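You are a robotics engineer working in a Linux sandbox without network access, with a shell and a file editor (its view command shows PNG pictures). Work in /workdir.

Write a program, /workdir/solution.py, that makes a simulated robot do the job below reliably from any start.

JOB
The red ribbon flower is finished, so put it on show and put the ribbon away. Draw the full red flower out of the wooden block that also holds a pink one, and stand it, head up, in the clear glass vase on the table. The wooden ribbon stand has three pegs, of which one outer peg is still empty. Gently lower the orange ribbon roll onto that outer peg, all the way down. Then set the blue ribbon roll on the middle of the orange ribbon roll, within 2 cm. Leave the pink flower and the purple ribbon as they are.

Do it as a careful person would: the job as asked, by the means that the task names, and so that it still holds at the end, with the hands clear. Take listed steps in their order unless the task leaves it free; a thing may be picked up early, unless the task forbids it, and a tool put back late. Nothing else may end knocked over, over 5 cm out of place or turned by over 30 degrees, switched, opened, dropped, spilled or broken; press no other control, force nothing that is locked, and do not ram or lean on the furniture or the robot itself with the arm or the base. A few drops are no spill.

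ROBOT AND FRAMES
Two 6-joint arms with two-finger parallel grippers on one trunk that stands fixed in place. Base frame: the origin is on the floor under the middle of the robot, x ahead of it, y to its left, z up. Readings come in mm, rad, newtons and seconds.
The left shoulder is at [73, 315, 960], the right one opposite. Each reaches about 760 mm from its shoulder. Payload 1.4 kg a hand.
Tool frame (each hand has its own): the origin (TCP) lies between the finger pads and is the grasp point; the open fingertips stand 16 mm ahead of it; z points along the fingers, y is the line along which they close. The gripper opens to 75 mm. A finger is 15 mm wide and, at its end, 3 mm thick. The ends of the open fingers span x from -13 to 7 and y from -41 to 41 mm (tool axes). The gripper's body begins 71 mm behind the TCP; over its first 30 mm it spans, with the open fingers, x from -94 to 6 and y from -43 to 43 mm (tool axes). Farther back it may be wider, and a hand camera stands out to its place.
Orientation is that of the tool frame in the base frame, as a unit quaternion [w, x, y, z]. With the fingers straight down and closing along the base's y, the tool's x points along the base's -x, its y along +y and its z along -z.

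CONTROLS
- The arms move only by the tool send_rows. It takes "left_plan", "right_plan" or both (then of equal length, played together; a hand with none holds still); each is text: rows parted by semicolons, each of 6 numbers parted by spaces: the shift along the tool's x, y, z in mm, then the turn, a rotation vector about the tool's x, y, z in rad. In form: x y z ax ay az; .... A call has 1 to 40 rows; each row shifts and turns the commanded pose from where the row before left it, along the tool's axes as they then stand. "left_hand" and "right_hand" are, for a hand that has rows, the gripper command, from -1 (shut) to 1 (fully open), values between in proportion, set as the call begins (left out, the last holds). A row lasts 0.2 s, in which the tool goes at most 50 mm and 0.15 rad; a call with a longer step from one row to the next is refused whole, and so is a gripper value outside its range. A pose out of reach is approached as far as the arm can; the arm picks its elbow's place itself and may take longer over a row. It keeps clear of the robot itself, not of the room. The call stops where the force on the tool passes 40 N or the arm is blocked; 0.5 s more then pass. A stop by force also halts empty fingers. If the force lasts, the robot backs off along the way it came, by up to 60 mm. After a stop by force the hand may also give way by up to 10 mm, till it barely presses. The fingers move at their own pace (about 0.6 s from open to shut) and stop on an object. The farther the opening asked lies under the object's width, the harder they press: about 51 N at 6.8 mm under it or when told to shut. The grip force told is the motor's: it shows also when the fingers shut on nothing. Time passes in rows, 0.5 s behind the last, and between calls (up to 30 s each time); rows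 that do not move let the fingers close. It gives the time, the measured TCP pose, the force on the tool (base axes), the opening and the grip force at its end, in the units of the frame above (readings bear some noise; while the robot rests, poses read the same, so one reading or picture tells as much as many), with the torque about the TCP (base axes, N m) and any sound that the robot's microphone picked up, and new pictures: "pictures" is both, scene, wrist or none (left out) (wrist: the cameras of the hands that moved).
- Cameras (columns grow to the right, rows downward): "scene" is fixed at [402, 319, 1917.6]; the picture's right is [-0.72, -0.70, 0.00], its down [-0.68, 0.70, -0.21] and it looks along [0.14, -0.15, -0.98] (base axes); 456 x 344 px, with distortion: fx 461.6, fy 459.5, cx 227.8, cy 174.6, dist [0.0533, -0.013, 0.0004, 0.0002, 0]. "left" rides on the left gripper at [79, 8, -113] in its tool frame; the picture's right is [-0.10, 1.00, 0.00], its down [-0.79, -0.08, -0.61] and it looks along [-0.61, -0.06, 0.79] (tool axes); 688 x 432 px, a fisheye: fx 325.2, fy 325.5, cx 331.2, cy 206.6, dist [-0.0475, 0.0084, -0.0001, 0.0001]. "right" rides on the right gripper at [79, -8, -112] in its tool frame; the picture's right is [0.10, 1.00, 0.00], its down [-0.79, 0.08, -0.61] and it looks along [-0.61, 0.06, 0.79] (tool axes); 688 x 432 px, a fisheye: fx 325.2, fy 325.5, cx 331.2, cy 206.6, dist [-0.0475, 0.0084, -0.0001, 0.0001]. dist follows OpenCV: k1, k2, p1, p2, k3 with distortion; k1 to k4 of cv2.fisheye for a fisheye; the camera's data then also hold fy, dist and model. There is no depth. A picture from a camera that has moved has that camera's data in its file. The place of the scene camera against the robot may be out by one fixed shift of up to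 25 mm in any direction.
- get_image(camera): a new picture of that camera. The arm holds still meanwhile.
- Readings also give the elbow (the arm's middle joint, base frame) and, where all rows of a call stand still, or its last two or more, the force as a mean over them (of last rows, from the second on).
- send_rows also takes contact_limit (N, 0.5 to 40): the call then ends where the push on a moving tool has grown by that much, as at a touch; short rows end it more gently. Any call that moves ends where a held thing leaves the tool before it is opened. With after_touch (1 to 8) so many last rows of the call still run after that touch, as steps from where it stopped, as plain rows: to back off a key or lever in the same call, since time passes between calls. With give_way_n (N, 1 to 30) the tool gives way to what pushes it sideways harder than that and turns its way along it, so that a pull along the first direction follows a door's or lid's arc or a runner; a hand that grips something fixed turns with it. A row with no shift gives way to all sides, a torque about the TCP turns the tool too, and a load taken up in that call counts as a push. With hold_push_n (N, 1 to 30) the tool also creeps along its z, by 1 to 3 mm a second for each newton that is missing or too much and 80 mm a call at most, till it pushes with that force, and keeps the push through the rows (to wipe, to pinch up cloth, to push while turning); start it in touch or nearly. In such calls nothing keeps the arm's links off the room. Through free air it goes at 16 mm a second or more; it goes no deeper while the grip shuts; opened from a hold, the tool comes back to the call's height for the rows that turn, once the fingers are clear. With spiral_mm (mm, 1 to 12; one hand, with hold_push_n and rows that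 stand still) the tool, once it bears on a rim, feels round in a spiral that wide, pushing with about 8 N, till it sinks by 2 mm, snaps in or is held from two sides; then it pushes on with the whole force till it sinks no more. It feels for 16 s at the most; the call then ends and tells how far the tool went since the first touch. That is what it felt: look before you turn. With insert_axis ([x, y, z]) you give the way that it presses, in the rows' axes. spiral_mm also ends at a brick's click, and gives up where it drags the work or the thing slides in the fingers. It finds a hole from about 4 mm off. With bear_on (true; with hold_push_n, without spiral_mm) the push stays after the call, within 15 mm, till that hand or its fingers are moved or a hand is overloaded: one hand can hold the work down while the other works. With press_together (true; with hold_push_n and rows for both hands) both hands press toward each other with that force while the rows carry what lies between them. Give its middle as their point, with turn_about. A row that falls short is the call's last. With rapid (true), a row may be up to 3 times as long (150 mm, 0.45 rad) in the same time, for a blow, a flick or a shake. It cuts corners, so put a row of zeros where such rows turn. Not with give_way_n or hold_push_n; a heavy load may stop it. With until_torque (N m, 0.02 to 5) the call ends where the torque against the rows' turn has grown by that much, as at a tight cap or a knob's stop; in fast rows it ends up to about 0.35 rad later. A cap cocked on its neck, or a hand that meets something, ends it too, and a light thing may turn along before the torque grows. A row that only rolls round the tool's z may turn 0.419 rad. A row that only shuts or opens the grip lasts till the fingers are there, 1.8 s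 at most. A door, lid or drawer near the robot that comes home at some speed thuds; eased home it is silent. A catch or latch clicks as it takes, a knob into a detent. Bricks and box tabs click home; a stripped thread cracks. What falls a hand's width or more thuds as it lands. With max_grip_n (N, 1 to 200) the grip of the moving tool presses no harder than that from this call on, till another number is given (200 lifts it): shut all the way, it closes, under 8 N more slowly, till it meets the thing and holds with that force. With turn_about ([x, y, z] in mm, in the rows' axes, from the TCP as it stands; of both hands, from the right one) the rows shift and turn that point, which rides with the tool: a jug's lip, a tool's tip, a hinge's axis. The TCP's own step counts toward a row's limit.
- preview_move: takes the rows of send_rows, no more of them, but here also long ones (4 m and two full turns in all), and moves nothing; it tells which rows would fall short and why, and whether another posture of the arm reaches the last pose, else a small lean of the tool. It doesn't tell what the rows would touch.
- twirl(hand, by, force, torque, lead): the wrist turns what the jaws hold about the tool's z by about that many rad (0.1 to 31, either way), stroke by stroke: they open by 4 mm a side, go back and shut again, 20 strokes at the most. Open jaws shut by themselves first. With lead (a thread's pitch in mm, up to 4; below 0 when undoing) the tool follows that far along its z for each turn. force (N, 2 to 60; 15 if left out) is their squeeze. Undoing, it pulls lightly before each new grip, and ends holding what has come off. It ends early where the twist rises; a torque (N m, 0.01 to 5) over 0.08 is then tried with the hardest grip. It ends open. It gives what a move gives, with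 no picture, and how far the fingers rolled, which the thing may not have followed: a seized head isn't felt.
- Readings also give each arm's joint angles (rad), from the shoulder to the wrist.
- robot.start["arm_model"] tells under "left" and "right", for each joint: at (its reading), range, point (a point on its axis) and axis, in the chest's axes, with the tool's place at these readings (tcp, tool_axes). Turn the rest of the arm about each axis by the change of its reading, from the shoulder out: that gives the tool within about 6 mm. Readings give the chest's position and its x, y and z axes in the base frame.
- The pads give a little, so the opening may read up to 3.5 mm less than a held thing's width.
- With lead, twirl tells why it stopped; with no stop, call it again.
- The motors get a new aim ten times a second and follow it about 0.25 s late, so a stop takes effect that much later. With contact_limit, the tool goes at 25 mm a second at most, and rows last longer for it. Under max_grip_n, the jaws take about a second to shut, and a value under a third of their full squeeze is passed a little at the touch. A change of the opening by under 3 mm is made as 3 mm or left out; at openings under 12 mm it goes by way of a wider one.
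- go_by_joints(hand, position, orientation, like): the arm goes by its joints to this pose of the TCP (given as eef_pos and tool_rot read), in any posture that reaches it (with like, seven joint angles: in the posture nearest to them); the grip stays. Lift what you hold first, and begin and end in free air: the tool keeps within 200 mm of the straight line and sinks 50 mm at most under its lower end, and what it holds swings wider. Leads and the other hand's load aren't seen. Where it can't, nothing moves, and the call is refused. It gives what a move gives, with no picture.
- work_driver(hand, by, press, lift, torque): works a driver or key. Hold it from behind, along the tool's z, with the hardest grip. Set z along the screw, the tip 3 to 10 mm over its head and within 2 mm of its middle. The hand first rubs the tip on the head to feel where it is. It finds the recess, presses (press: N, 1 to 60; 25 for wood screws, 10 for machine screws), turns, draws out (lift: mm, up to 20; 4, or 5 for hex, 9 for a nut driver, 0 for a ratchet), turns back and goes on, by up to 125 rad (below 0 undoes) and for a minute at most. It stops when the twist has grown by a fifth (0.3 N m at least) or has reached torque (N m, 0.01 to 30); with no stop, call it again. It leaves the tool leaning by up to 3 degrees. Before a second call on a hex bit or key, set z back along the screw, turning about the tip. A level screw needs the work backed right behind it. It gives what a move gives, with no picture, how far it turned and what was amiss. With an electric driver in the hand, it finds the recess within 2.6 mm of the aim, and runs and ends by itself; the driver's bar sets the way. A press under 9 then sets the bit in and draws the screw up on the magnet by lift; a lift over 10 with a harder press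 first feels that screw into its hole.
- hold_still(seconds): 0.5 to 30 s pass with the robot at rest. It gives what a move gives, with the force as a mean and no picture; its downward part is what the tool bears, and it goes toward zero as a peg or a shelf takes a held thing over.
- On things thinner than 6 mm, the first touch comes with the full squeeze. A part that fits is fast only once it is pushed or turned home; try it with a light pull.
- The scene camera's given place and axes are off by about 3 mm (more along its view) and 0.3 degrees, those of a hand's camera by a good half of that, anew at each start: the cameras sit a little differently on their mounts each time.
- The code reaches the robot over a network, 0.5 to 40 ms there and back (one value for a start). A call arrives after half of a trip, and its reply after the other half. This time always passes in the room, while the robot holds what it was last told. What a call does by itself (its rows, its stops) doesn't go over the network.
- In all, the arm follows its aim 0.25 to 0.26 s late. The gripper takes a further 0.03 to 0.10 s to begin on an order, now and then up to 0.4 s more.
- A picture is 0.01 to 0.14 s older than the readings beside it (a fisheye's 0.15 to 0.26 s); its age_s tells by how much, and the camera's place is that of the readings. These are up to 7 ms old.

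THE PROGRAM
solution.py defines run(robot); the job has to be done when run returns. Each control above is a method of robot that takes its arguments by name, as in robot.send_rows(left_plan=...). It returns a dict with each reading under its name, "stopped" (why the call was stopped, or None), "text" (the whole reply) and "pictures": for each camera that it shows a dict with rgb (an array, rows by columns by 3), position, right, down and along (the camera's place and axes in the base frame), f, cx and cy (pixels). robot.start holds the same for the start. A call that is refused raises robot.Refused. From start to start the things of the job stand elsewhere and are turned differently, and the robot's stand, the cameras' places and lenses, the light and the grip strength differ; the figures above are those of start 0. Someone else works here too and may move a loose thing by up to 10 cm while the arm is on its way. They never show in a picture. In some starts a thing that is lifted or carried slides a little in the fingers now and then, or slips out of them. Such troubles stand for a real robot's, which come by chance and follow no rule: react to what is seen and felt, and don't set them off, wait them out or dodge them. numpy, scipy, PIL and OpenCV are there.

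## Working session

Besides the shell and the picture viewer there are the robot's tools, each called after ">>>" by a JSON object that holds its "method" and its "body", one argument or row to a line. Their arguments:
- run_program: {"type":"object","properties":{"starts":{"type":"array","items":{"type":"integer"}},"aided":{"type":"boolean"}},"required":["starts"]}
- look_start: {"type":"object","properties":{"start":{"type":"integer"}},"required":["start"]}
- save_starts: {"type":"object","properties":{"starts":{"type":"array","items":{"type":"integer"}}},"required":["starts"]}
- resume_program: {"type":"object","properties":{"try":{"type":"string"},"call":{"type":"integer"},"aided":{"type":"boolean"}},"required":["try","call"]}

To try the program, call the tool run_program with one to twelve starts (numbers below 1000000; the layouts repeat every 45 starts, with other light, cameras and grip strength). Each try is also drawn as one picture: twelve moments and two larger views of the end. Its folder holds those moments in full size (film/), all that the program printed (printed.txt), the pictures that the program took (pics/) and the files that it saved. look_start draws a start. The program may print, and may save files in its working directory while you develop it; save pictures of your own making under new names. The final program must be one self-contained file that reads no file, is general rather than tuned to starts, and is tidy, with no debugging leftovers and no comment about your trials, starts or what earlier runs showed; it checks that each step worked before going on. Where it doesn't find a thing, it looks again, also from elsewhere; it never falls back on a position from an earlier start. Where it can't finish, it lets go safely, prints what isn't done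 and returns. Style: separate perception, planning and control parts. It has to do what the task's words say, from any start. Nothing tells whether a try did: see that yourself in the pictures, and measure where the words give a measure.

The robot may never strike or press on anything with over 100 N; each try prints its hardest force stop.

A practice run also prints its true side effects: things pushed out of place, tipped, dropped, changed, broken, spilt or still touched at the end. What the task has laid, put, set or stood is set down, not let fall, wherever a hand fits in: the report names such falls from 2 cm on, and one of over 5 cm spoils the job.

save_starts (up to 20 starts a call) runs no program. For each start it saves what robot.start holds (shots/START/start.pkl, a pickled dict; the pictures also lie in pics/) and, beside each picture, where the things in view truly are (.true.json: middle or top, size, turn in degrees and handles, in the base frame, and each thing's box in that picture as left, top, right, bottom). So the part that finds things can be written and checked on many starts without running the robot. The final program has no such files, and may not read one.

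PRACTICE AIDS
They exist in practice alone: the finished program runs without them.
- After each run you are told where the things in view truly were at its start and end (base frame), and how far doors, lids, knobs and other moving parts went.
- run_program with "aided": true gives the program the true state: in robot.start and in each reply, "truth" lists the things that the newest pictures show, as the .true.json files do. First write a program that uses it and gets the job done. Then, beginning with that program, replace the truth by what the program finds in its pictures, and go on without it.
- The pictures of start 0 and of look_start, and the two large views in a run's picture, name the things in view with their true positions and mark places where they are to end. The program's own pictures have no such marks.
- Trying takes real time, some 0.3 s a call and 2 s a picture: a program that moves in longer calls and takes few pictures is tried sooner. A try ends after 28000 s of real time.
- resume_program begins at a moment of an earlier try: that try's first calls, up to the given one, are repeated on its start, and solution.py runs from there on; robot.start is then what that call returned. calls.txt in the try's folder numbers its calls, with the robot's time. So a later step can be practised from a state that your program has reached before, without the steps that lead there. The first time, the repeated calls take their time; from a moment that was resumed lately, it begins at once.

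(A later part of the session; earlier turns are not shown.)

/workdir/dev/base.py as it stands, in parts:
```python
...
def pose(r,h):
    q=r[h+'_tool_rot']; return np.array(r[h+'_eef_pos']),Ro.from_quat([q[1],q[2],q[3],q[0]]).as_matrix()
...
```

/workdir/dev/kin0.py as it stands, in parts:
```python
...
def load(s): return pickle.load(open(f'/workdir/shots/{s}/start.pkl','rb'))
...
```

>>> {"method": "run_program", "body": {
  "starts": [1,15,46],
  "aided": true
}}

```text
start 1: the program ran to its end; ended at 27 s after 18 calls; force stops 0; side effects: none; picture: runs/006_start1/film.png
truly, at the start (base frame, mm): finished flower middle [571.0, 180.0, 868.0], turned -90.0 degrees; glass vase middle [522.0, 49.0, 825.0], turned 7.0 degrees; ribbon roll middle [483.0, -401.0, 772.0], turned -131.0 degrees; third ribbon stand peg top [580.0, -265.0, 776.0], turned -90.0 degrees; ribbon roll middle [483.0, -111.0, 772.0], turned -130.0 degrees; glued petal middle [405.0, 206.0, 954.0], its own corners [[415.0, 203.0, 949.0], [408.0, 218.0, 962.0], [393.0, 211.0, 962.0], [400.0, 196.0, 949.0]], 84% lying open; finished flower middle [421.0, 180.0, 868.0], turned -90.0 degrees; glued petal middle [433.0, 203.0, 955.0], its own corners [[436.0, 192.0, 951.0], [445.0, 205.0, 965.0], [432.0, 215.0, 964.0], [423.0, 202.0, 950.0]], 78% lying open; glued petal middle [416.0, 200.0, 966.0], its own corners [[424.0, 197.0, 959.0], [423.0, 203.0, 979.0], [407.0, 203.0, 978.0], [408.0, 196.0, 958.0]], 42% lying open; glued petal middle [389.0, 183.0, 954.0], its own corners [[396.0, 191.0, 949.0], [381.0, 193.0, 963.0], [379.0, 176.0, 962.0], [395.0, 174.0, 949.0]], 84% lying open; glued petal middle [396.0, 180.0, 965.0], its own corners [[400.0, 188.0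, 958.0], [393.0, 188.0, 977.0], [393.0, 172.0, 977.0], [400.0, 172.0, 958.0]], 44% lying open; glued petal middle [436.0, 180.0, 967.0], its own corners [[433.0, 172.0, 959.0], [439.0, 172.0, 979.0], [438.0, 188.0, 979.0], [433.0, 188.0, 959.0]], 37% lying open; glued petal middle [445.0, 176.0, 956.0], its own corners [[437.0, 169.0, 950.0], [452.0, 167.0, 965.0], [454.0, 183.0, 966.0], [440.0, 185.0, 950.0]], 80% lying open; glued petal middle [401.0, 156.0, 954.0], its own corners [[398.0, 166.0, 948.0], [389.0, 154.0, 963.0], [403.0, 144.0, 963.0], [412.0, 158.0, 950.0]], 82% lying open; glued petal middle [415.0, 161.0, 966.0], its own corners [[407.0, 164.0, 958.0], [406.0, 158.0, 978.0], [422.0, 157.0, 979.0], [424.0, 163.0, 959.0]], 38% lying open; glued petal middle [426.0, 154.0, 955.0], its own corners [[416.0, 157.0, 950.0], [421.0, 142.0, 964.0], [437.0, 148.0, 965.0], [432.0, 163.0, 951.0]], 81% lying open
truly, at the end (base frame, mm): finished flower middle [571.0, 180.0, 868.0], turned -90.0 degrees; glass vase middle [522.0, 49.0, 825.0], turned 7.0 degrees; ribbon roll middle [483.0, -401.0, 772.0], turned -131.0 degrees; third ribbon stand peg top [580.0, -265.0, 776.0], turned -90.0 degrees; ribbon roll middle [483.0, -111.0, 772.0], turned -130.0 degrees; glued petal middle [405.0, 206.0, 954.0], its own corners [[415.0, 203.0, 949.0], [408.0, 218.0, 962.0], [393.0, 211.0, 962.0], [400.0, 196.0, 949.0]], 84% lying open; finished flower middle [421.0, 180.0, 868.0], turned -90.0 degrees; glued petal middle [433.0, 203.0, 955.0], its own corners [[436.0, 192.0, 951.0], [445.0, 205.0, 965.0], [432.0, 215.0, 964.0], [423.0, 202.0, 950.0]], 78% lying open; glued petal middle [416.0, 200.0, 966.0], its own corners [[424.0, 197.0, 959.0], [423.0, 203.0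, 979.0], [407.0, 203.0, 978.0], [408.0, 196.0, 958.0]], 42% lying open; glued petal middle [389.0, 183.0, 954.0], its own corners [[396.0, 191.0, 949.0], [381.0, 193.0, 963.0], [379.0, 176.0, 962.0], [395.0, 174.0, 949.0]], 84% lying open; ribbon stand middle [580.0, -180.0, 807.0], turned -90.0 degrees; glued petal middle [396.0, 180.0, 965.0], its own corners [[400.0, 188.0, 958.0], [393.0, 188.0, 977.0], [393.0, 172.0, 977.0], [400.0, 172.0, 958.0]], 44% lying open; glued petal middle [436.0, 180.0, 967.0], its own corners [[433.0, 172.0, 959.0], [439.0, 172.0, 979.0], [438.0, 188.0, 979.0], [433.0, 188.0, 959.0]], 37% lying open; glued petal middle [445.0, 176.0, 956.0], its own corners [[437.0, 169.0, 950.0], [452.0, 167.0, 965.0], [454.0, 183.0, 966.0], [440.0, 185.0, 950.0]], 80% lying open; glued petal middle [401.0, 156.0, 954.0], its own corners [[398.0, 166.0, 948.0], [389.0, 154.0, 963.0], [403.0, 144.0, 963.0], [412.0, 158.0, 950.0]], 82% lying open; glued petal middle [415.0, 161.0, 966.0], its own corners [[407.0, 164.0, 958.0], [406.0, 158.0, 978.0], [422.0, 157.0, 979.0], [424.0, 163.0, 959.0]], 38% lying open
right [ 398. -300.  920.] err [-2.6  0.  -6.3] [-0.    0.92 -0.11] None [-0.2, -0.2, -2.0] 75.0 1.3
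right [ 456.24 -213.19  900.  ] err [-0.34 -0.01 -0.5 ] [0.39 0.65 0.41] None [2.0, 0.5, 0.1] 75.0 2.8
right [ 456.24 -213.19  900.  ] err [ 0.96  0.39 -1.2 ] [ 0.17  0.75 -0.21] None [3.7, 1.6, 0.2] 75.0 4.5
right [ 456.24 -213.19  860.  ] err [2.86 0.89 4.3 ] [ 0.36 -0.23 -0.28] None [1.5, -0.6, 1.6] 75.0 5.7
right [ 456.24 -213.19  820.  ] err [1.86 0.79 4.2 ] [ 0.31 -0.08 -0.17] None [-0.6, -0.6, 2.1] 75.0 6.8
right [ 456.24 -213.19  860.  ] err [-1.34 -1.21 -6.1 ] [ 0.06  0.89 -0.26] None [-0.1, -0.1, -1.4] 75.0 8.0
right [ 456.24 -213.19  900.  ] err [-1.04 -1.41 -3.3 ] [ 0.11  0.64 -0.36] None [0.5, 0.5, -1.2] 75.0 9.1
right [ 496.15 -210.51  900.  ] err [-1.25  0.01  1.2 ] [-0.01 -0.09 -0.3 ] None [-5.4, -0.4, -0.4] 75.0 10.5
right [ 456.24 -213.19  900.  ] err [ 0.46 -0.91 -1.4 ] [-0.2   0.73  0.13] None [3.7, 0.7, 0.8] 75.0 11.8
right [ 458.93 -253.1   900.  ] err [-1.43  1.3  -1.8 ] [-0.26  0.88 -0.38] None [2.1, 0.1, -0.8] 75.0 13.2
right [ 456.24 -213.19  900.  ] err [-2.24 -1.01  0.6 ] [0.03 0.16 0.21] None [-3.8, -1.9, -0.3] 75.0 14.5
right [ 473.11 -278.22  900.  ] err [0.19 0.62 0.1 ] [-0.01 -0.45 -0.35] None [-3.9, 0.3, -0.8] 75.0 16.3
right [ 501.17 -191.61  900.  ] err [-0.37 -2.09  0.6 ] [ 0.18 -0.32  0.08] None [-3.9, -2.4, -0.4] 75.0 18.8
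right [ 477.54 -231.81  900.  ] err [-0.04  0.31 -3.6 ] [-0.29  0.77 -0.41] None [3.6, 0.9, 0.4] 75.0 20.8
right [ 477.54 -231.81  900.  ] err [-0.94 -0.09  1.  ] [ 0.53 -0.47 -0.26] None [-2.9, -2.2, -1.1] 75.0 22.7
right [ 540.09 -267.69  890.  ] err [-3.99 -1.11  2.2 ] [-0.23  0.11 -0.38] None [-3.9, -0.3, -0.1] 75.0 24.3
right [ 580. -265.  885.] err [-0.2 -0.1  4.5] [-0.25 -0.61 -0.27] None [-4.2, -0.3, 0.1] 75.0 25.6
right [ 580. -265.  875.] err [-0.3  0.4  3.6] [-0.26 -0.75 -0.13] None [-10.8, -0.7, -1.1] 75.0 27.0

start 15: the program ran to its end; ended at 27 s after 18 calls; force stops 0; side effects: none; picture: runs/006_start15/film.png
truly, at the start (base frame, mm): finished flower middle [571.0, 280.0, 868.0], turned -90.0 degrees; glass vase middle [547.0, 161.0, 825.0], turned -169.0 degrees; ribbon roll middle [423.0, -234.0, 772.0], turned 46.0 degrees; third ribbon stand peg top [580.0, -165.0, 776.0], turned -90.0 degrees; ribbon roll middle [480.0, -18.0, 772.0], turned 145.0 degrees; glued petal middle [405.0, 306.0, 954.0], its own corners [[415.0, 303.0, 949.0], [408.0, 318.0, 962.0], [393.0, 311.0, 962.0], [400.0, 296.0, 949.0]], 84% lying open; finished flower middle [421.0, 280.0, 868.0], turned -90.0 degrees; glued petal middle [433.0, 303.0, 955.0], its own corners [[436.0, 292.0, 951.0], [445.0, 305.0, 965.0], [432.0, 315.0, 964.0], [423.0, 302.0, 950.0]], 78% lying open; ribbon end middle [405.0, -217.0, 773.0], its own corners [[436.0, -209.0, 760.0], [390.0, -246.0, 760.0], [390.0, -246.0, 785.0], [436.0, -209.0, 785.0]], 16% lying open; glued petal middle [416.0, 300.0, 966.0], its own corners [[424.0, 297.0, 959.0], [423.0, 303.0, 979.0], [407.0, 303.0, 978.0], [408.0, 296.0, 958.0]], 42% lying open; glued petal middle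 [389.0, 283.0, 954.0], its own corners [[396.0, 291.0, 949.0], [381.0, 293.0, 963.0], [379.0, 276.0, 962.0], [395.0, 274.0, 949.0]], 84% lying open; glued petal middle [396.0, 280.0, 965.0], its own corners [[400.0, 288.0, 958.0], [393.0, 288.0, 977.0], [393.0, 272.0, 977.0], [400.0, 272.0, 958.0]], 44% lying open; glued petal middle [436.0, 280.0, 967.0], its own corners [[433.0, 272.0, 959.0], [439.0, 272.0, 979.0], [438.0, 288.0, 979.0], [433.0, 288.0, 959.0]], 37% lying open; glued petal middle [445.0, 276.0, 956.0], its own corners [[437.0, 269.0, 950.0], [452.0, 267.0, 965.0], [454.0, 283.0, 966.0], [440.0, 285.0, 950.0]], 80% lying open; glued petal middle [401.0, 256.0, 954.0], its own corners [[398.0, 266.0, 948.0], [389.0, 254.0, 963.0], [403.0, 244.0, 963.0], [412.0, 258.0, 950.0]], 82% lying open; glued petal middle [415.0, 261.0, 966.0], its own corners [[407.0, 264.0, 958.0], [406.0, 258.0, 978.0], [422.0, 257.0, 979.0], [424.0, 263.0, 959.0]], 38% lying open
truly, at the end (base frame, mm): finished flower middle [571.0, 280.0, 868.0], turned -90.0 degrees; glass vase middle [547.0, 161.0, 825.0], turned -169.0 degrees; ribbon roll middle [423.0, -234.0, 772.0], turned 46.0 degrees; third ribbon stand peg top [580.0, -165.0, 776.0], turned -90.0 degrees; ribbon roll middle [480.0, -18.0, 772.0], turned 145.0 degrees; glued petal middle [405.0, 306.0, 954.0], its own corners [[415.0, 303.0, 949.0], [408.0, 318.0, 962.0], [393.0, 311.0, 962.0], [400.0, 296.0, 949.0]], 84% lying open; finished flower middle [421.0, 280.0, 868.0], turned -90.0 degrees; glued petal middle [433.0, 303.0, 955.0], its own corners [[436.0, 292.0, 951.0], [445.0, 305.0, 965.0], [432.0, 315.0, 964.0], [423.0, 302.0, 950.0]], 78% lying open; ribbon stand middle [580.0, -80.0, 807.0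], turned -90.0 degrees; glued petal middle [416.0, 300.0, 966.0], its own corners [[424.0, 297.0, 959.0], [423.0, 303.0, 979.0], [407.0, 303.0, 978.0], [408.0, 296.0, 958.0]], 42% lying open; glued petal middle [389.0, 283.0, 954.0], its own corners [[396.0, 291.0, 949.0], [381.0, 293.0, 963.0], [379.0, 276.0, 962.0], [395.0, 274.0, 949.0]], 84% lying open; glued petal middle [396.0, 280.0, 965.0], its own corners [[400.0, 288.0, 958.0], [393.0, 288.0, 977.0], [393.0, 272.0, 977.0], [400.0, 272.0, 958.0]], 44% lying open; glued petal middle [436.0, 280.0, 967.0], its own corners [[433.0, 272.0, 959.0], [439.0, 272.0, 979.0], [438.0, 288.0, 979.0], [433.0, 288.0, 959.0]], 37% lying open; glued petal middle [445.0, 276.0, 956.0], its own corners [[437.0, 269.0, 950.0], [452.0, 267.0, 965.0], [454.0, 283.0, 966.0], [440.0, 285.0, 950.0]], 80% lying open; glued petal middle [401.0, 256.0, 954.0], its own corners [[398.0, 266.0, 948.0], [389.0, 254.0, 963.0], [403.0, 244.0, 963.0], [412.0, 258.0, 950.0]], 82% lying open; glued petal middle [415.0, 261.0, 966.0], its own corners [[407.0, 264.0, 958.0], [406.0, 258.0, 978.0], [422.0, 257.0, 979.0], [424.0, 263.0, 959.0]], 38% lying open
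right [ 398. -300.  920.] err [-2.5  1.7 -4.9] [-0.    0.92  0.  ] None [-0.2, 1.4, -1.7] 75.0 1.3
right [ 448.77 -137.08  900.  ] err [-3.57 -0.52  2.7 ] [ 0.33  0.19 -0.02] None [-4.0, -3.0, -0.6] 75.0 3.2
right [ 448.77 -137.08  900.  ] err [-0.47 -0.92 -3.1 ] [ 0.09  1.05 -0.06] None [4.1, 1.3, 1.0] 75.0 4.9
right [ 448.77 -137.08  860.  ] err [1.33 0.28 4.6 ] [ 0.42 -0.37 -0.14] None [0.4, 0.3, 1.3] 75.0 6.1
right [ 448.77 -137.08  820.  ] err [0.53 0.48 2.6 ] [ 0.2  -0.03 -0.32] None [0.6, 0.2, 1.4] 75.0 7.2
right [ 448.77 -137.08  860.  ] err [-2.47 -1.42 -7.2 ] [-0.09  0.81 -0.15] None [-0.7, -1.0, -1.9] 75.0 8.4
right [ 448.77 -137.08  900.  ] err [-1.17 -0.52 -5.8 ] [-0.02  0.56 -0.26] None [0.2, -1.4, -2.5] 75.0 9.5
right [ 487.49 -127.03  900.  ] err [-2.19  1.03  1.7 ] [ 0.12 -0.52 -0.26] None [-4.6, -0.7, -0.2] 75.0 10.9
right [ 448.77 -137.08  900.  ] err [ 0.23 -0.72 -2.3 ] [-0.38  0.73 -0.01] None [3.6, 1.2, 0.5] 75.0 12.2
right [ 458.82 -175.8   900.  ] err [ 1.08  0.1  -1.7 ] [-0.3   0.53 -0.49] None [3.6, 1.5, -2.1] 75.0 13.4
right [ 448.77 -137.08  900.  ] err [-1.27 -1.12 -0.3 ] [-0.01  0.05  0.21] None [-3.0, -1.9, -1.0] 75.0 14.5
right [ 477.43 -197.84  900.  ] err [-0.43  0.54  1.2 ] [-0.04 -0.61 -0.3 ] None [-3.8, -0.9, -1.2] 75.0 16.2
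right [ 488.91 -107.53  900.  ] err [-0.01 -1.37  2.3 ] [ 0.56 -0.36  0.17] None [-3.0, -2.9, -0.5] 75.0 18.8
right [ 473.16 -151.41  900.  ] err [-0.66  1.11 -4.2 ] [-0.48  0.49 -0.28] None [4.0, 0.6, -0.5] 75.0 20.7
right [ 473.16 -151.41  900.  ] err [-1.16 -0.79  1.4 ] [ 0.33 -0.26 -0.2 ] None [-1.9, -2.2, -1.2] 75.0 22.7
right [ 541.28 -175.05  890.  ] err [-4.18 -1.95  1.1 ] [-0.28  0.27 -0.12] None [-5.5, -1.0, 0.1] 75.0 24.2
right [ 580. -165.  885.] err [-0.7 -0.3  4.3] [-0.01 -0.68 -0.19] None [-6.0, -1.4, 0.1] 75.0 25.5
right [ 580. -165.  875.] err [1.1 0.3 4.7] [-0.11 -0.64 -0.09] None [-7.6, -2.0, -0.8] 75.0 26.9

start 46: the program ran to its end; ended at 27 s after 18 calls; force stops 0; side effects: none; picture: runs/006_start46/film.png
truly, at the start (base frame, mm): finished flower middle [571.0, 180.0, 868.0], turned -90.0 degrees; glass vase middle [522.0, 49.0, 825.0], turned 7.0 degrees; ribbon roll middle [483.0, -401.0, 772.0], turned -131.0 degrees; third ribbon stand peg top [580.0, -265.0, 776.0], turned -90.0 degrees; ribbon roll middle [483.0, -111.0, 772.0], turned -130.0 degrees; glued petal middle [405.0, 206.0, 954.0], its own corners [[415.0, 203.0, 949.0], [408.0, 218.0, 962.0], [393.0, 211.0, 962.0], [400.0, 196.0, 949.0]], 84% lying open; finished flower middle [421.0, 180.0, 868.0], turned -90.0 degrees; glued petal middle [433.0, 203.0, 955.0], its own corners [[436.0, 192.0, 951.0], [445.0, 205.0, 965.0], [432.0, 215.0, 964.0], [423.0, 202.0, 950.0]], 78% lying open; glued petal middle [416.0, 200.0, 966.0], its own corners [[424.0, 197.0, 959.0], [423.0, 203.0, 979.0], [407.0, 203.0, 978.0], [408.0, 196.0, 958.0]], 42% lying open; glued petal middle [389.0, 183.0, 954.0], its own corners [[396.0, 191.0, 949.0], [381.0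, 193.0, 963.0], [379.0, 176.0, 962.0], [395.0, 174.0, 949.0]], 84% lying open; glued petal middle [396.0, 180.0, 965.0], its own corners [[400.0, 188.0, 958.0], [393.0, 188.0, 977.0], [393.0, 172.0, 977.0], [400.0, 172.0, 958.0]], 44% lying open; glued petal middle [436.0, 180.0, 967.0], its own corners [[433.0, 172.0, 959.0], [439.0, 172.0, 979.0], [438.0, 188.0, 979.0], [433.0, 188.0, 959.0]], 37% lying open; glued petal middle [445.0, 176.0, 956.0], its own corners [[437.0, 169.0, 950.0], [452.0, 167.0, 965.0], [454.0, 183.0, 966.0], [440.0, 185.0, 950.0]], 80% lying open; glued petal middle [401.0, 156.0, 954.0], its own corners [[398.0, 166.0, 948.0], [389.0, 154.0, 963.0], [403.0, 144.0, 963.0], [412.0, 158.0, 950.0]], 82% lying open; glued petal middle [415.0, 161.0, 966.0], its own corners [[407.0, 164.0, 958.0], [406.0, 158.0, 978.0], [422.0, 157.0, 979.0], [424.0, 163.0, 959.0]], 38% lying open; glued petal middle [426.0, 154.0, 955.0], its own corners [[416.0, 157.0, 950.0], [421.0, 142.0, 964.0], [437.0, 148.0, 965.0], [432.0, 163.0, 951.0]], 81% lying open
truly, at the end (base frame, mm): finished flower middle [571.0, 180.0, 868.0], turned -90.0 degrees; glass vase middle [522.0, 49.0, 825.0], turned 7.0 degrees; ribbon roll middle [483.0, -401.0, 772.0], turned -131.0 degrees; third ribbon stand peg top [580.0, -265.0, 776.0], turned -90.0 degrees; ribbon roll middle [483.0, -111.0, 772.0], turned -130.0 degrees; glued petal middle [405.0, 206.0, 954.0], its own corners [[415.0, 203.0, 949.0], [408.0, 218.0, 962.0], [393.0, 211.0, 962.0], [400.0, 196.0, 949.0]], 84% lying open; finished flower middle [421.0, 180.0, 868.0], turned -90.0 degrees; glued petal middle [433.0, 203.0, 955.0], its own corners [[436.0, 192.0, 951.0], [445.0, 205.0, 965.0], [432.0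, 215.0, 964.0], [423.0, 202.0, 950.0]], 78% lying open; glued petal middle [416.0, 200.0, 966.0], its own corners [[424.0, 197.0, 959.0], [423.0, 203.0, 979.0], [407.0, 203.0, 978.0], [408.0, 196.0, 958.0]], 42% lying open; ribbon stand middle [580.0, -180.0, 807.0], turned -90.0 degrees; glued petal middle [389.0, 183.0, 954.0], its own corners [[396.0, 191.0, 949.0], [381.0, 193.0, 963.0], [379.0, 176.0, 962.0], [395.0, 174.0, 949.0]], 84% lying open; glued petal middle [396.0, 180.0, 965.0], its own corners [[400.0, 188.0, 958.0], [393.0, 188.0, 977.0], [393.0, 172.0, 977.0], [400.0, 172.0, 958.0]], 44% lying open; glued petal middle [436.0, 180.0, 967.0], its own corners [[433.0, 172.0, 959.0], [439.0, 172.0, 979.0], [438.0, 188.0, 979.0], [433.0, 188.0, 959.0]], 37% lying open; glued petal middle [445.0, 176.0, 956.0], its own corners [[437.0, 169.0, 950.0], [452.0, 167.0, 965.0], [454.0, 183.0, 966.0], [440.0, 185.0, 950.0]], 80% lying open; glued petal middle [401.0, 156.0, 954.0], its own corners [[398.0, 166.0, 948.0], [389.0, 154.0, 963.0], [403.0, 144.0, 963.0], [412.0, 158.0, 950.0]], 82% lying open; glued petal middle [415.0, 161.0, 966.0], its own corners [[407.0, 164.0, 958.0], [406.0, 158.0, 978.0], [422.0, 157.0, 979.0], [424.0, 163.0, 959.0]], 38% lying open
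right [ 398. -300.  920.] err [-3.1 -0.3 -6.6] [0.11 0.92 0.11] None [0.0, -0.9, -1.5] 75.0 1.3
right [ 456.24 -213.19  900.  ] err [-2.74  0.99 -2.5 ] [0.14 0.65 0.49] None [2.5, 1.1, -0.2] 75.0 2.8
right [ 456.24 -213.19  900.  ] err [-0.64 -0.51 -2.2 ] [ 0.44  0.39 -0.24] None [3.4, -0.4, -0.3] 75.0 4.5
right [ 456.24 -213.19  860.  ] err [0.56 1.09 6.7 ] [ 0.54 -0.69 -0.09] None [0.7, -0.4, 1.1] 75.0 5.7
right [ 456.24 -213.19  820.  ] err [0.46 0.69 1.7 ] [ 0.57 -0.33 -0.2 ] None [-0.5, 0.8, 1.4] 75.0 6.9
right [ 456.24 -213.19  860.  ] err [-0.64 -0.41 -5.7 ] [ 0.3   0.28 -0.17] None [0.3, -0.5, -2.9] 75.0 8.0
right [ 456.24 -213.19  900.  ] err [-1.14 -0.01 -7.8 ] [ 0.14  0.64 -0.11] None [1.0, -0.2, -2.7] 75.0 9.2
right [ 496.15 -210.51  900.  ] err [-0.15 -0.99 -0.7 ] [ 0.21 -0.34 -0.21] None [-5.0, 0.2, -1.8] 75.0 10.5
right [ 456.24 -213.19  900.  ] err [ 0.06 -0.41 -3.2 ] [-0.05  0.63  0.07] None [3.7, 0.1, 0.7] 75.0 11.9
right [ 458.93 -253.1   900.  ] err [ 0.77  1.6  -2.3 ] [-0.04  0.63 -0.3 ] None [2.2, 1.0, 0.0] 75.0 13.2
right [ 456.24 -213.19  900.  ] err [-2.54 -0.11 -1.  ] [0.14 0.17 0.25] None [-2.8, -1.4, -1.2] 75.0 14.6
right [ 473.11 -278.22  900.  ] err [-1.51  1.12  2.2 ] [ 0.07 -0.32 -0.31] None [-4.7, 0.9, -0.3] 75.0 16.3
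right [ 501.17 -191.61  900.  ] err [-0.47 -1.99  1.1 ] [ 0.29 -0.34  0.12] None [-4.0, -2.5, -0.2] 75.0 18.9
right [ 477.54 -231.81  900.  ] err [ 0.46  0.71 -2.  ] [-0.09  0.61 -0.25] None [3.4, 1.1, -0.5] 75.0 20.9
right [ 477.54 -231.81  900.  ] err [-1.34 -0.49  3.1 ] [ 0.74 -0.45 -0.19] None [-3.0, -1.9, -0.4] 75.0 22.8
right [ 540.09 -267.69  890.  ] err [-1.49  0.29  2.7 ] [ 0.05 -0.09 -0.15] None [-4.3, 0.1, 0.5] 75.0 24.4
right [ 580. -265.  885.] err [-0.4 -0.4  2. ] [ 0.07 -0.6  -0.15] None [-4.6, 0.1, -0.4] 75.0 25.7
right [ 580. -265.  875.] err [-1.1 -0.5  3.3] [ 0.01 -0.52 -0.29] None [-6.2, -0.4, -0.6] 75.0 27.1
```

```bash
cd /workdir; cat > dev/fit0.py <<'E'
from base import *
from scipy.optimize import least_squares
from scipy.ndimage import map_coordinates
class Cam:
    def __init__(s,p):
        s.rgb=p['rgb'];s.p=np.array(p['position'],float);R=np.column_stack([p['right'],p['down'],p['along']]);U,_,V=np.linalg.svd(R);s.R=U@V
        s.f=np.array([p['f'],p['fy']]);s.c=np.array([p['cx'],p['cy']]);s.k=p['dist']
    def proj(s,P,x=np.zeros(6)):
        R=Ro.from_rotvec(x[:3]).as_matrix()@s.R
        Q=(P-s.p-x[3:])@R; r=np.hypot(Q[...,0],Q[...,1]); th=np.arctan2(r,Q[...,2]); t2=th*th;k=s.k
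        d=th*(1+t2*(k[0]+t2*(k[1]+t2*(k[2]+t2*k[3]))))
        return Q[...,:2]*(d/np.maximum(r,1e-9))[...,None]*s.f+s.c
def stand_edges(peg,cp,G):
    # G: halfL halfW thick pitch pegtop radius
    hl,hw,th,pitch,top,rad=G
    c=np.array([peg[0],peg[1]+85,0.]); P=[];T=[];K=[]
    def line(a,b,n,k):
        a=np.array(a,float);b=np.array(b,float)
        for u in np.linspace(0.06,0.94,n): P.append(c+a+(b-a)*u);T.append((b-a)/np.linalg.norm(b-a));K.append(k)
    line([hw,-hl,760+th],[hw,hl,760+th],50,0)
    line([-hw,-hl,760],[-hw,hl,760],50,1)
    for sg in(-1,1):
        z=760 if (cp[1]-c[1])*sg>hl else 760+th
        line([-hw,sg*hl,z],[hw,sg*hl,z],20,2 if z>760 else 3)
    for i in(-1,0,1):
        q=np.array([0,i*pitch,0.]); d=(c+q-cp)*[1,1,0]; d/=np.linalg.norm(d); n=np.array([-d[1],d[0],0])
        z0=780 if i<1 else 806
        for sg in(-1,1): line(q+sg*rad*n+[0,0,z0],q+sg*rad*n+[0,0,top-2],20,4)
        for u in(-.3,0,.3):
            s_=1 if cp[2]>top else -1
            P.append(c+q+[0,0,top]+s_*d*rad*np.sqrt(1-u*u)+n*u*rad);T.append(n);K.append(5)
            if i<1: P.append(c+q+[0,0,760+th]-d*rad*np.sqrt(1-u*u)+n*u*rad);T.append(n);K.append(6)
    return np.array(P),np.array(T),np.array(K)
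def wood(rgb):
    h=cv2.cvtColor(cv2.GaussianBlur(rgb,(0,0),1),cv2.COLOR_RGB2HSV)
    return ((h[...,0]>8)&(h[...,0]<24)&(h[...,1]>70)&(h[...,2]>60))
def search(cam,x,P,T,L):
    u=cam.proj(P,x);t=cam.proj(P+T*.5,x)-u;t/=np.linalg.norm(t,axis=1)[:,None];n=np.c_[-t[:,1],t[:,0]]
    s=np.arange(-L-1,L+1.01,.25)
    prof=0
    for o in(-1,0,1):
        xy=u[:,None]+n[:,None]*s[None,:,None]+o*t[:,None]
        prof=prof+np.stack([map_coordinates(cam.im[...,c],[xy[...,1],xy[...,0]],order=1,cval=0) for c in range(3)],-1)/3
    g=np.linalg.norm((prof[:,8:]-prof[:,:-8])*[1,2,2],axis=-1);ss=s[4:-4]
    i=np.argmax(g*np.exp(-(ss/L)**2/2),1); ok=(i>0)&(i<len(ss)-1)
    w=np.maximum(g-0.6*g[np.arange(len(i)),i][:,None],0)*(abs(ss[None]-ss[i][:,None])<2); d=(w*ss).sum(1)/(w.sum(1)+1e-9)
    ok&=(g.max(1)>6)&(prof[...,0].min(1)>28)&(u[:,0]>5)&(u[:,0]<683)&(u[:,1]>3)&(u[:,1]<428)
    return u+n*d[:,None],n,ok
G0=np.array([130,42.5,16,85,855,4.])
def fit(pic,peg,x0=None,G=G0):
    cam=Cam(pic);cam.im=cv2.cvtColor(cam.rgb.astype(np.float32)/255,cv2.COLOR_RGB2Lab)
    P,T,K=stand_edges(peg,cam.p,G)
    if x0 is None:
        m=wood(cam.rgb).astype(np.uint8); e=cv2.Canny(m*255,50,100); dt=np.minimum(cv2.distanceTransform(255-e,cv2.DIST_L2,3),25)
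        best=None;rng=np.random.default_rng(0)
        def res(x):
            u=cam.proj(P,x); return np.r_[map_coordinates(dt,[u[:,1],u[:,0]],order=1,cval=6),x[3:]/3]
        for k in range(25):
            r=least_squares(res,np.r_[rng.normal(0,.05,3),rng.normal(0,3,3)],loss='cauchy',f_scale=3,x_scale=[.01]*3+[2]*3,max_nfev=25,diff_step=None)
            if best is None or r.cost<best.cost: best=r
        x=best.x
    else: x=x0
    for L in(6,4,3,2.5,2.5):
        P,T,K=stand_edges(peg,cam.p+x[3:],G)
        m,n,ok=search(cam,x,P,T,L)
        r=least_squares(lambda x:((cam.proj(P[ok],x)-m[ok])*n[ok]).sum(1),x,loss='cauchy',f_scale=L/6,x_scale=[.01]*3+[2]*3);x=r.x
    return cam,x,(P,T,K,m,n,ok),r
if __name__=='__main__':
    out={}
    for run in sys.argv[1:]:
        log=pickle.load(open(run+'/log.pkl','rb'));peg=[t['top'] for t in log[0]['truth'] if 'peg' in t['name']][0]
        x=None;ims=[];out[run]=[]
        for r in log[1:]:
            if 'right' not in r['pictures']: continue
            cam,x,D,f=fit(r['pictures']['right'],peg)
            p,R=pose(r,'right');dR=Ro.from_rotvec(x[:3]).as_matrix();pt=cam.p+x[3:]+dR@(p-cam.p)
            print('tcp',p,'rot',np.degrees(x[:3]),'dcam',x[3:],'dtcp',pt-p,'n',D[5].sum(),'med %.2f'%np.median(abs(f.fun)))
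            im=cam.rgb[...,::-1].copy()
            for u in cam.proj(D[0],x)[D[5]]: cv2.circle(im,tuple(np.int32(u*16)),8,(0,255,0),-1,shift=4)
            ims.append(im[::-1,::-1]); out[run].append((r,x,D))
        cv2.imwrite('view/a.png',np.vstack([np.hstack([ims[i],ims[j]]) for i,j in((0,3),(12,15))]))
    pickle.dump(out,open('dev/fits.pkl','wb'))
E
PYTHONPATH=dev python3 dev/fit0.py runs/006_start1 runs/006_start15 runs/006_start46
```

```text
Traceback (most recent call last):
  File "/workdir/dev/fit0.py", line 1, in <module>
    from base import *
  File "/workdir/dev/base.py", line 1, in <module>
    import numpy as np, pickle, os, sys, time, cv2
ModuleNotFoundError: No module named 'cv2'
```

View /workdir/view/a.png

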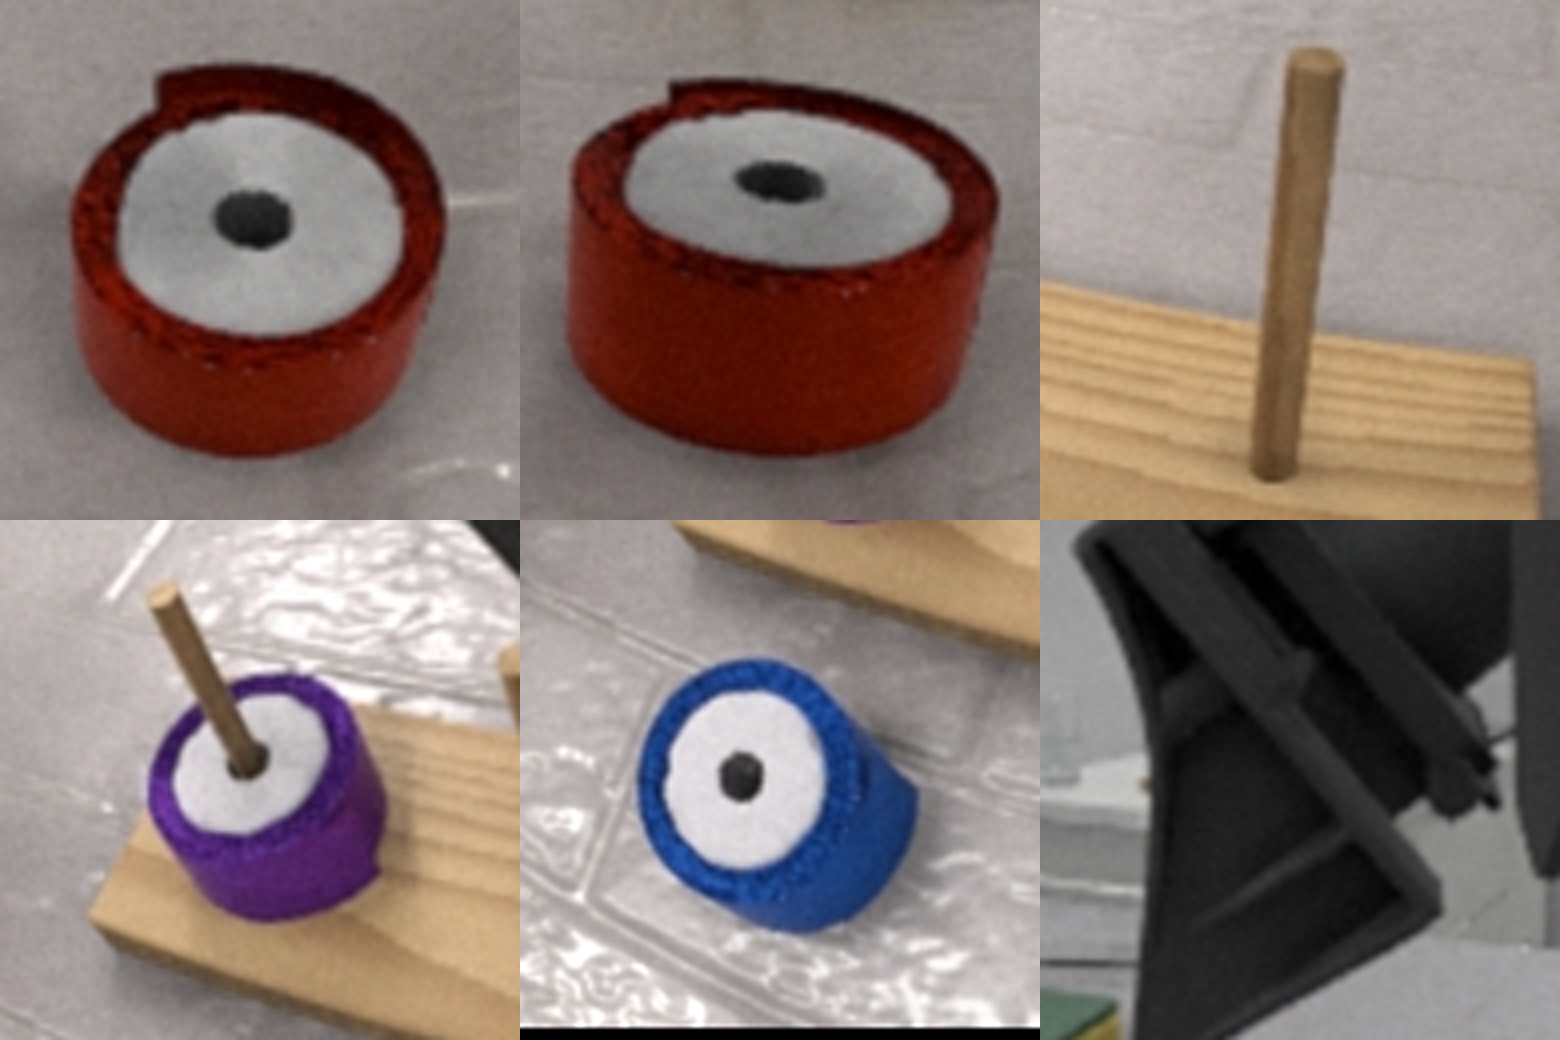

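```bash
cd /workdir; time python3 dev/fit0.py runs/006_start1 runs/006_start15 runs/006_start46
```

```text
tcp [ 455.9 -213.2  899.5] rot [-1.79 -2.51  2.61] dcam [-13.41  -4.56  -4.64] dtcp [-10.84  -1.9   -0.33] n 172 med 0.20
tcp [ 457.2 -212.8  898.8] rot [-2.85 -0.23  0.93] dcam [-4.77  0.35  4.02] dtcp [-4.92  0.89  3.71] n 216 med 0.26
tcp [ 459.1 -212.3  864.3] rot [-2.91 -0.12  0.73] dcam [-4.41  0.87  4.97] dtcp [-4.56  1.03  4.41] n 184 med 0.21
tcp [ 458.1 -212.4  824.2] rot [-3.08  0.94 -0.23] dcam [-1.33  5.93  9.97] dtcp [-1.78  3.7   6.98] n 132 med 0.23
tcp [ 454.9 -214.4  853.9] rot [-2.97 -0.    0.87] dcam [-4.71  1.99  5.09] dtcp [-4.96  2.28  4.25] n 152 med 0.18
tcp [ 455.2 -214.6  896.7] rot [-2.87 -0.26  1.1 ] dcam [-4.93  0.8   4.08] dtcp [-5.11  1.72  3.84] n 220 med 0.26
tcp [ 494.9 -210.5  901.2] rot [-2.93 -0.27  1.05] dcam [-5.05  2.29  3.94] dtcp [-5.21  3.16  3.71] n 214 med 0.27
tcp [ 456.7 -214.1  898.6] rot [-2.87 -0.13  0.94] dcam [-4.62  0.36  4.65] dtcp [-4.83  0.89  4.08] n 241 med 0.29
tcp [ 457.5 -251.8  898.2] rot [-2.84 -0.38  1.17] dcam [-6.    1.44  2.87] dtcp [-6.12  2.51  2.93] n 226 med 0.22
tcp [ 454.  -214.2  900.6] rot [-3.2  -2.66  0.37] dcam [-10.38   2.96  -9.07] dtcp [-9.18  2.25 -3.85] n 242 med 0.34
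tcp [ 473.3 -277.6  900.1] rot [-2.7  -2.58  1.16] dcam [-12.06   0.35  -2.23] dtcp [-11.42   0.43  -0.54] n 213 med 0.30
tcp [ 500.8 -193.7  900.6] rot [-2.58  0.02  1.86] dcam [-5.9  -1.04  2.35] dtcp [-4.69  0.91  4.  ] n 232 med 0.27
tcp [ 477.5 -231.5  896.4] rot [-2.47 -1.86  0.68] dcam [-9.66  3.1  -3.56] dtcp [-8.59  2.74 -0.62] n 242 med 0.49
tcp [ 476.6 -231.9  901. ] rot [-2.71 -0.17  1.02] dcam [-5.69  1.54  4.42] dtcp [-5.63  1.65  4.6 ] n 223 med 0.28
tcp [ 536.1 -268.8  892.2] rot [-2.76 -0.27  1.12] dcam [-6.3   1.54  3.04] dtcp [-6.48  2.62  2.86] n 235 med 0.29
tcp [ 579.8 -265.1  889.5] rot [-2.88 -0.    1.17] dcam [-4.86  1.43  3.71] dtcp [-5.2   2.65  2.87] n 204 med 0.28
tcp [ 579.7 -264.6  878.6] rot [-2.6  -0.25  1.63] dcam [-5.46  1.07  3.42] dtcp [-5.67  2.02  3.23] n 224 med 0.32
tcp [ 445.2 -137.6  902.7] rot [-3.51 10.87  1.51] dcam [11.35 12.15 90.66] dtcp [-6.48  9.28 69.86] n 139 med 0.18
tcp [ 448.3 -138.   896.9] rot [-3.35 -2.17  0.93] dcam [-6.72 -3.92 -9.39] dtcp [-6.18 -3.68 -6.87] n 215 med 0.26
tcp [ 450.1 -136.8  864.6] rot [-3.28 -0.29  1.2 ] dcam [-2.41 -5.24  1.67] dtcp [-3.1  -4.29  0.01] n 157 med 0.16
tcp [ 449.3 -136.6  822.6] rot [-3.47  0.62  0.77] dcam [-1.33 -2.97  6.12] dtcp [-2.21 -3.21  2.31] n 131 med 0.18
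tcp [ 446.3 -138.5  852.8] rot [-3.37  0.13  1.1 ] dcam [-1.65 -4.46  3.4 ] dtcp [-2.49 -3.98  0.78] n 127 med 0.18
tcp [ 447.6 -137.6  894.2] rot [-3.43  0.17  1.05] dcam [-1.47 -4.09  3.84] dtcp [-2.3  -3.72  1.08] n 172 med 0.15
tcp [ 485.3 -126.   901.7] rot [-3.17 -0.98  0.6 ] dcam [-6.09 -0.59 -1.78] dtcp [-6.   -0.88 -1.78] n 241 med 0.44
tcp [ 449.  -137.8  897.7] rot [-3.41 -0.    1.12] dcam [-1.99 -4.29  2.91] dtcp [-2.78 -3.8   0.52] n 181 med 0.13
tcp [ 459.9 -175.7  898.3] rot [-3.12 -0.87  0.67] dcam [-8.19 -1.46 -3.78] dtcp [-8.16 -1.69 -3.94] n 234 med 0.32
tcp [ 447.5 -138.2  899.7] rot [-3.36  0.05  1.16] dcam [-1.63 -4.31  3.53] dtcp [-2.49 -3.6   1.03] n 171 med 0.16
tcp [ 477.  -197.3  901.2] rot [-3.35 -0.34  0.76] dcam [-6.74 -1.6   9.29] dtcp [-7.59 -3.15  4.84] n 251 med 0.32
tcp [ 488.9 -108.9  902.3] rot [-3.13  0.77  1.7 ] dcam [-1.35 -4.61  3.21] dtcp [-1.51 -3.29  2.32] n 223 med 0.22
tcp [ 472.5 -150.3  895.8] rot [-2.54 -1.74  1.2 ] dcam [-6.76 -2.45 -6.21] dtcp [-6.47 -1.88 -4.76] n 225 med 0.40
tcp [ 472.  -152.2  901.4] rot [-3.06 -0.7   0.87] dcam [-6.47 -3.07 -0.44] dtcp [-6.31 -3.59 -0.29] n 218 med 0.42
tcp [ 537.1 -177.   891.1] rot [-2.95 -0.72  0.93] dcam [-6.02 -2.79 -0.95] dtcp [-6.28 -2.33 -1.4 ] n 244 med 0.42
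tcp [ 579.3 -165.3  889.3] rot [-3.31  0.36  1.37] dcam [-1.44 -3.05  3.48] dtcp [-2.6  -1.76  0.34] n 215 med 0.33
tcp [ 581.1 -164.7  879.7] rot [-2.97  0.69  2.03] dcam [-0.14 -2.53  5.76] dtcp [-2.21 -1.34  2.33] n 224 med 0.34
tcp [ 453.5 -212.2  897.5] rot [-3.92  6.13  0.04] dcam [-3.11 24.37 56.99] dtcp [-12.28  18.58  44.77] n 76 med 0.07
tcp [ 455.6 -213.7  897.8] rot [-3.03 -0.03  0.75] dcam [-1.   -2.54  4.38] dtcp [-1.19 -2.48  3.63] n 132 med 0.15
tcp [ 456.8 -212.1  866.7] rot [-2.93 -0.24  0.87] dcam [-1.24 -4.03  3.4 ] dtcp [-1.36 -3.48  3.15] n 93 med 0.09
tcp [ 456.7 -212.5  821.7] rot [-3.48 -9.22 -2.64] dcam [-47.56  82.25 -41.46] dtcp [-43.94  74.87 -20.47] n 89 med 0.27
tcp [ 455.6 -213.6  854.3] rot [-3.01 -0.1   1.07] dcam [-1.47 -2.58  3.56] dtcp [-1.72 -1.77  2.95] n 114 med 0.13
tcp [ 455.1 -213.2  892.2] rot [-3.02 -0.1   0.98] dcam [-0.71 -2.89  4.04] dtcp [-0.93 -2.31  3.42] n 172 med 0.19
tcp [ 496.  -211.5  899.3] rot [-3.07 -0.27  1.12] dcam [-2.39 -1.9   2.92] dtcp [-2.56 -0.89  2.71] n 163 med 0.19
tcp [ 456.3 -213.6  896.8] rot [-2.97 -0.16  0.93] dcam [-1.23 -3.45  3.7 ] dtcp [-1.41 -2.98  3.22] n 144 med 0.15
tcp [ 459.7 -251.5  897.7] rot [-2.97 -0.06  1.2 ] dcam [-1.84 -2.61  4.09] dtcp [-2.14 -1.49  3.41] n 150 med 0.16
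tcp [ 453.7 -213.3  899. ] rot [-2.98 -0.13  1.01] dcam [-0.79 -3.61  4.09] dtcp [-1.01 -2.9   3.52] n 169 med 0.18
tcp [ 471.6 -277.1  902.2] rot [-3.2  -0.06  0.79] dcam [-0.5   1.42  9.14] dtcp [-1.37  0.24  5.48] n 100 med 0.21
tcp [ 500.7 -193.6  901.1] rot [-2.66  0.4   1.7 ] dcam [-2.22 -4.97  2.39] dtcp [-1.38 -3.42  3.32] n 186 med 0.27
tcp [ 478.  -231.1  898. ] rot [-2.89 -0.46  1.24] dcam [-1.03 -1.32  1.45] dtcp [-1.25 -0.82  1.13] n 176 med 0.24
tcp [ 476.2 -232.3  903.1] rot [-2.85  0.15  1.16] dcam [-1.29 -3.01  5.57] dtcp [-1.48 -2.7   5.05] n 166 med 0.26
tcp [ 538.6 -267.4  892.7] rot [-3.26  0.65  0.98] dcam [-0.62 -1.57  5.98] dtcp [-1.25 -1.09  3.57] n 169 med 0.22
tcp [ 579.6 -265.4  887. ] rot [-2.88 -0.3   1.27] dcam [-1.52 -2.19  1.96] dtcp [-1.73 -0.69  1.84] n 144 med 0.19
tcp [ 578.9 -265.5  878.3] rot [-2.5  -0.68  1.9 ] dcam [-1.88 -3.01  0.57] dtcp [-1.73 -1.34  1.37] n 129 med 0.17
real	1m5.183s
user	1m4.878s
sys	0m0.609s
```

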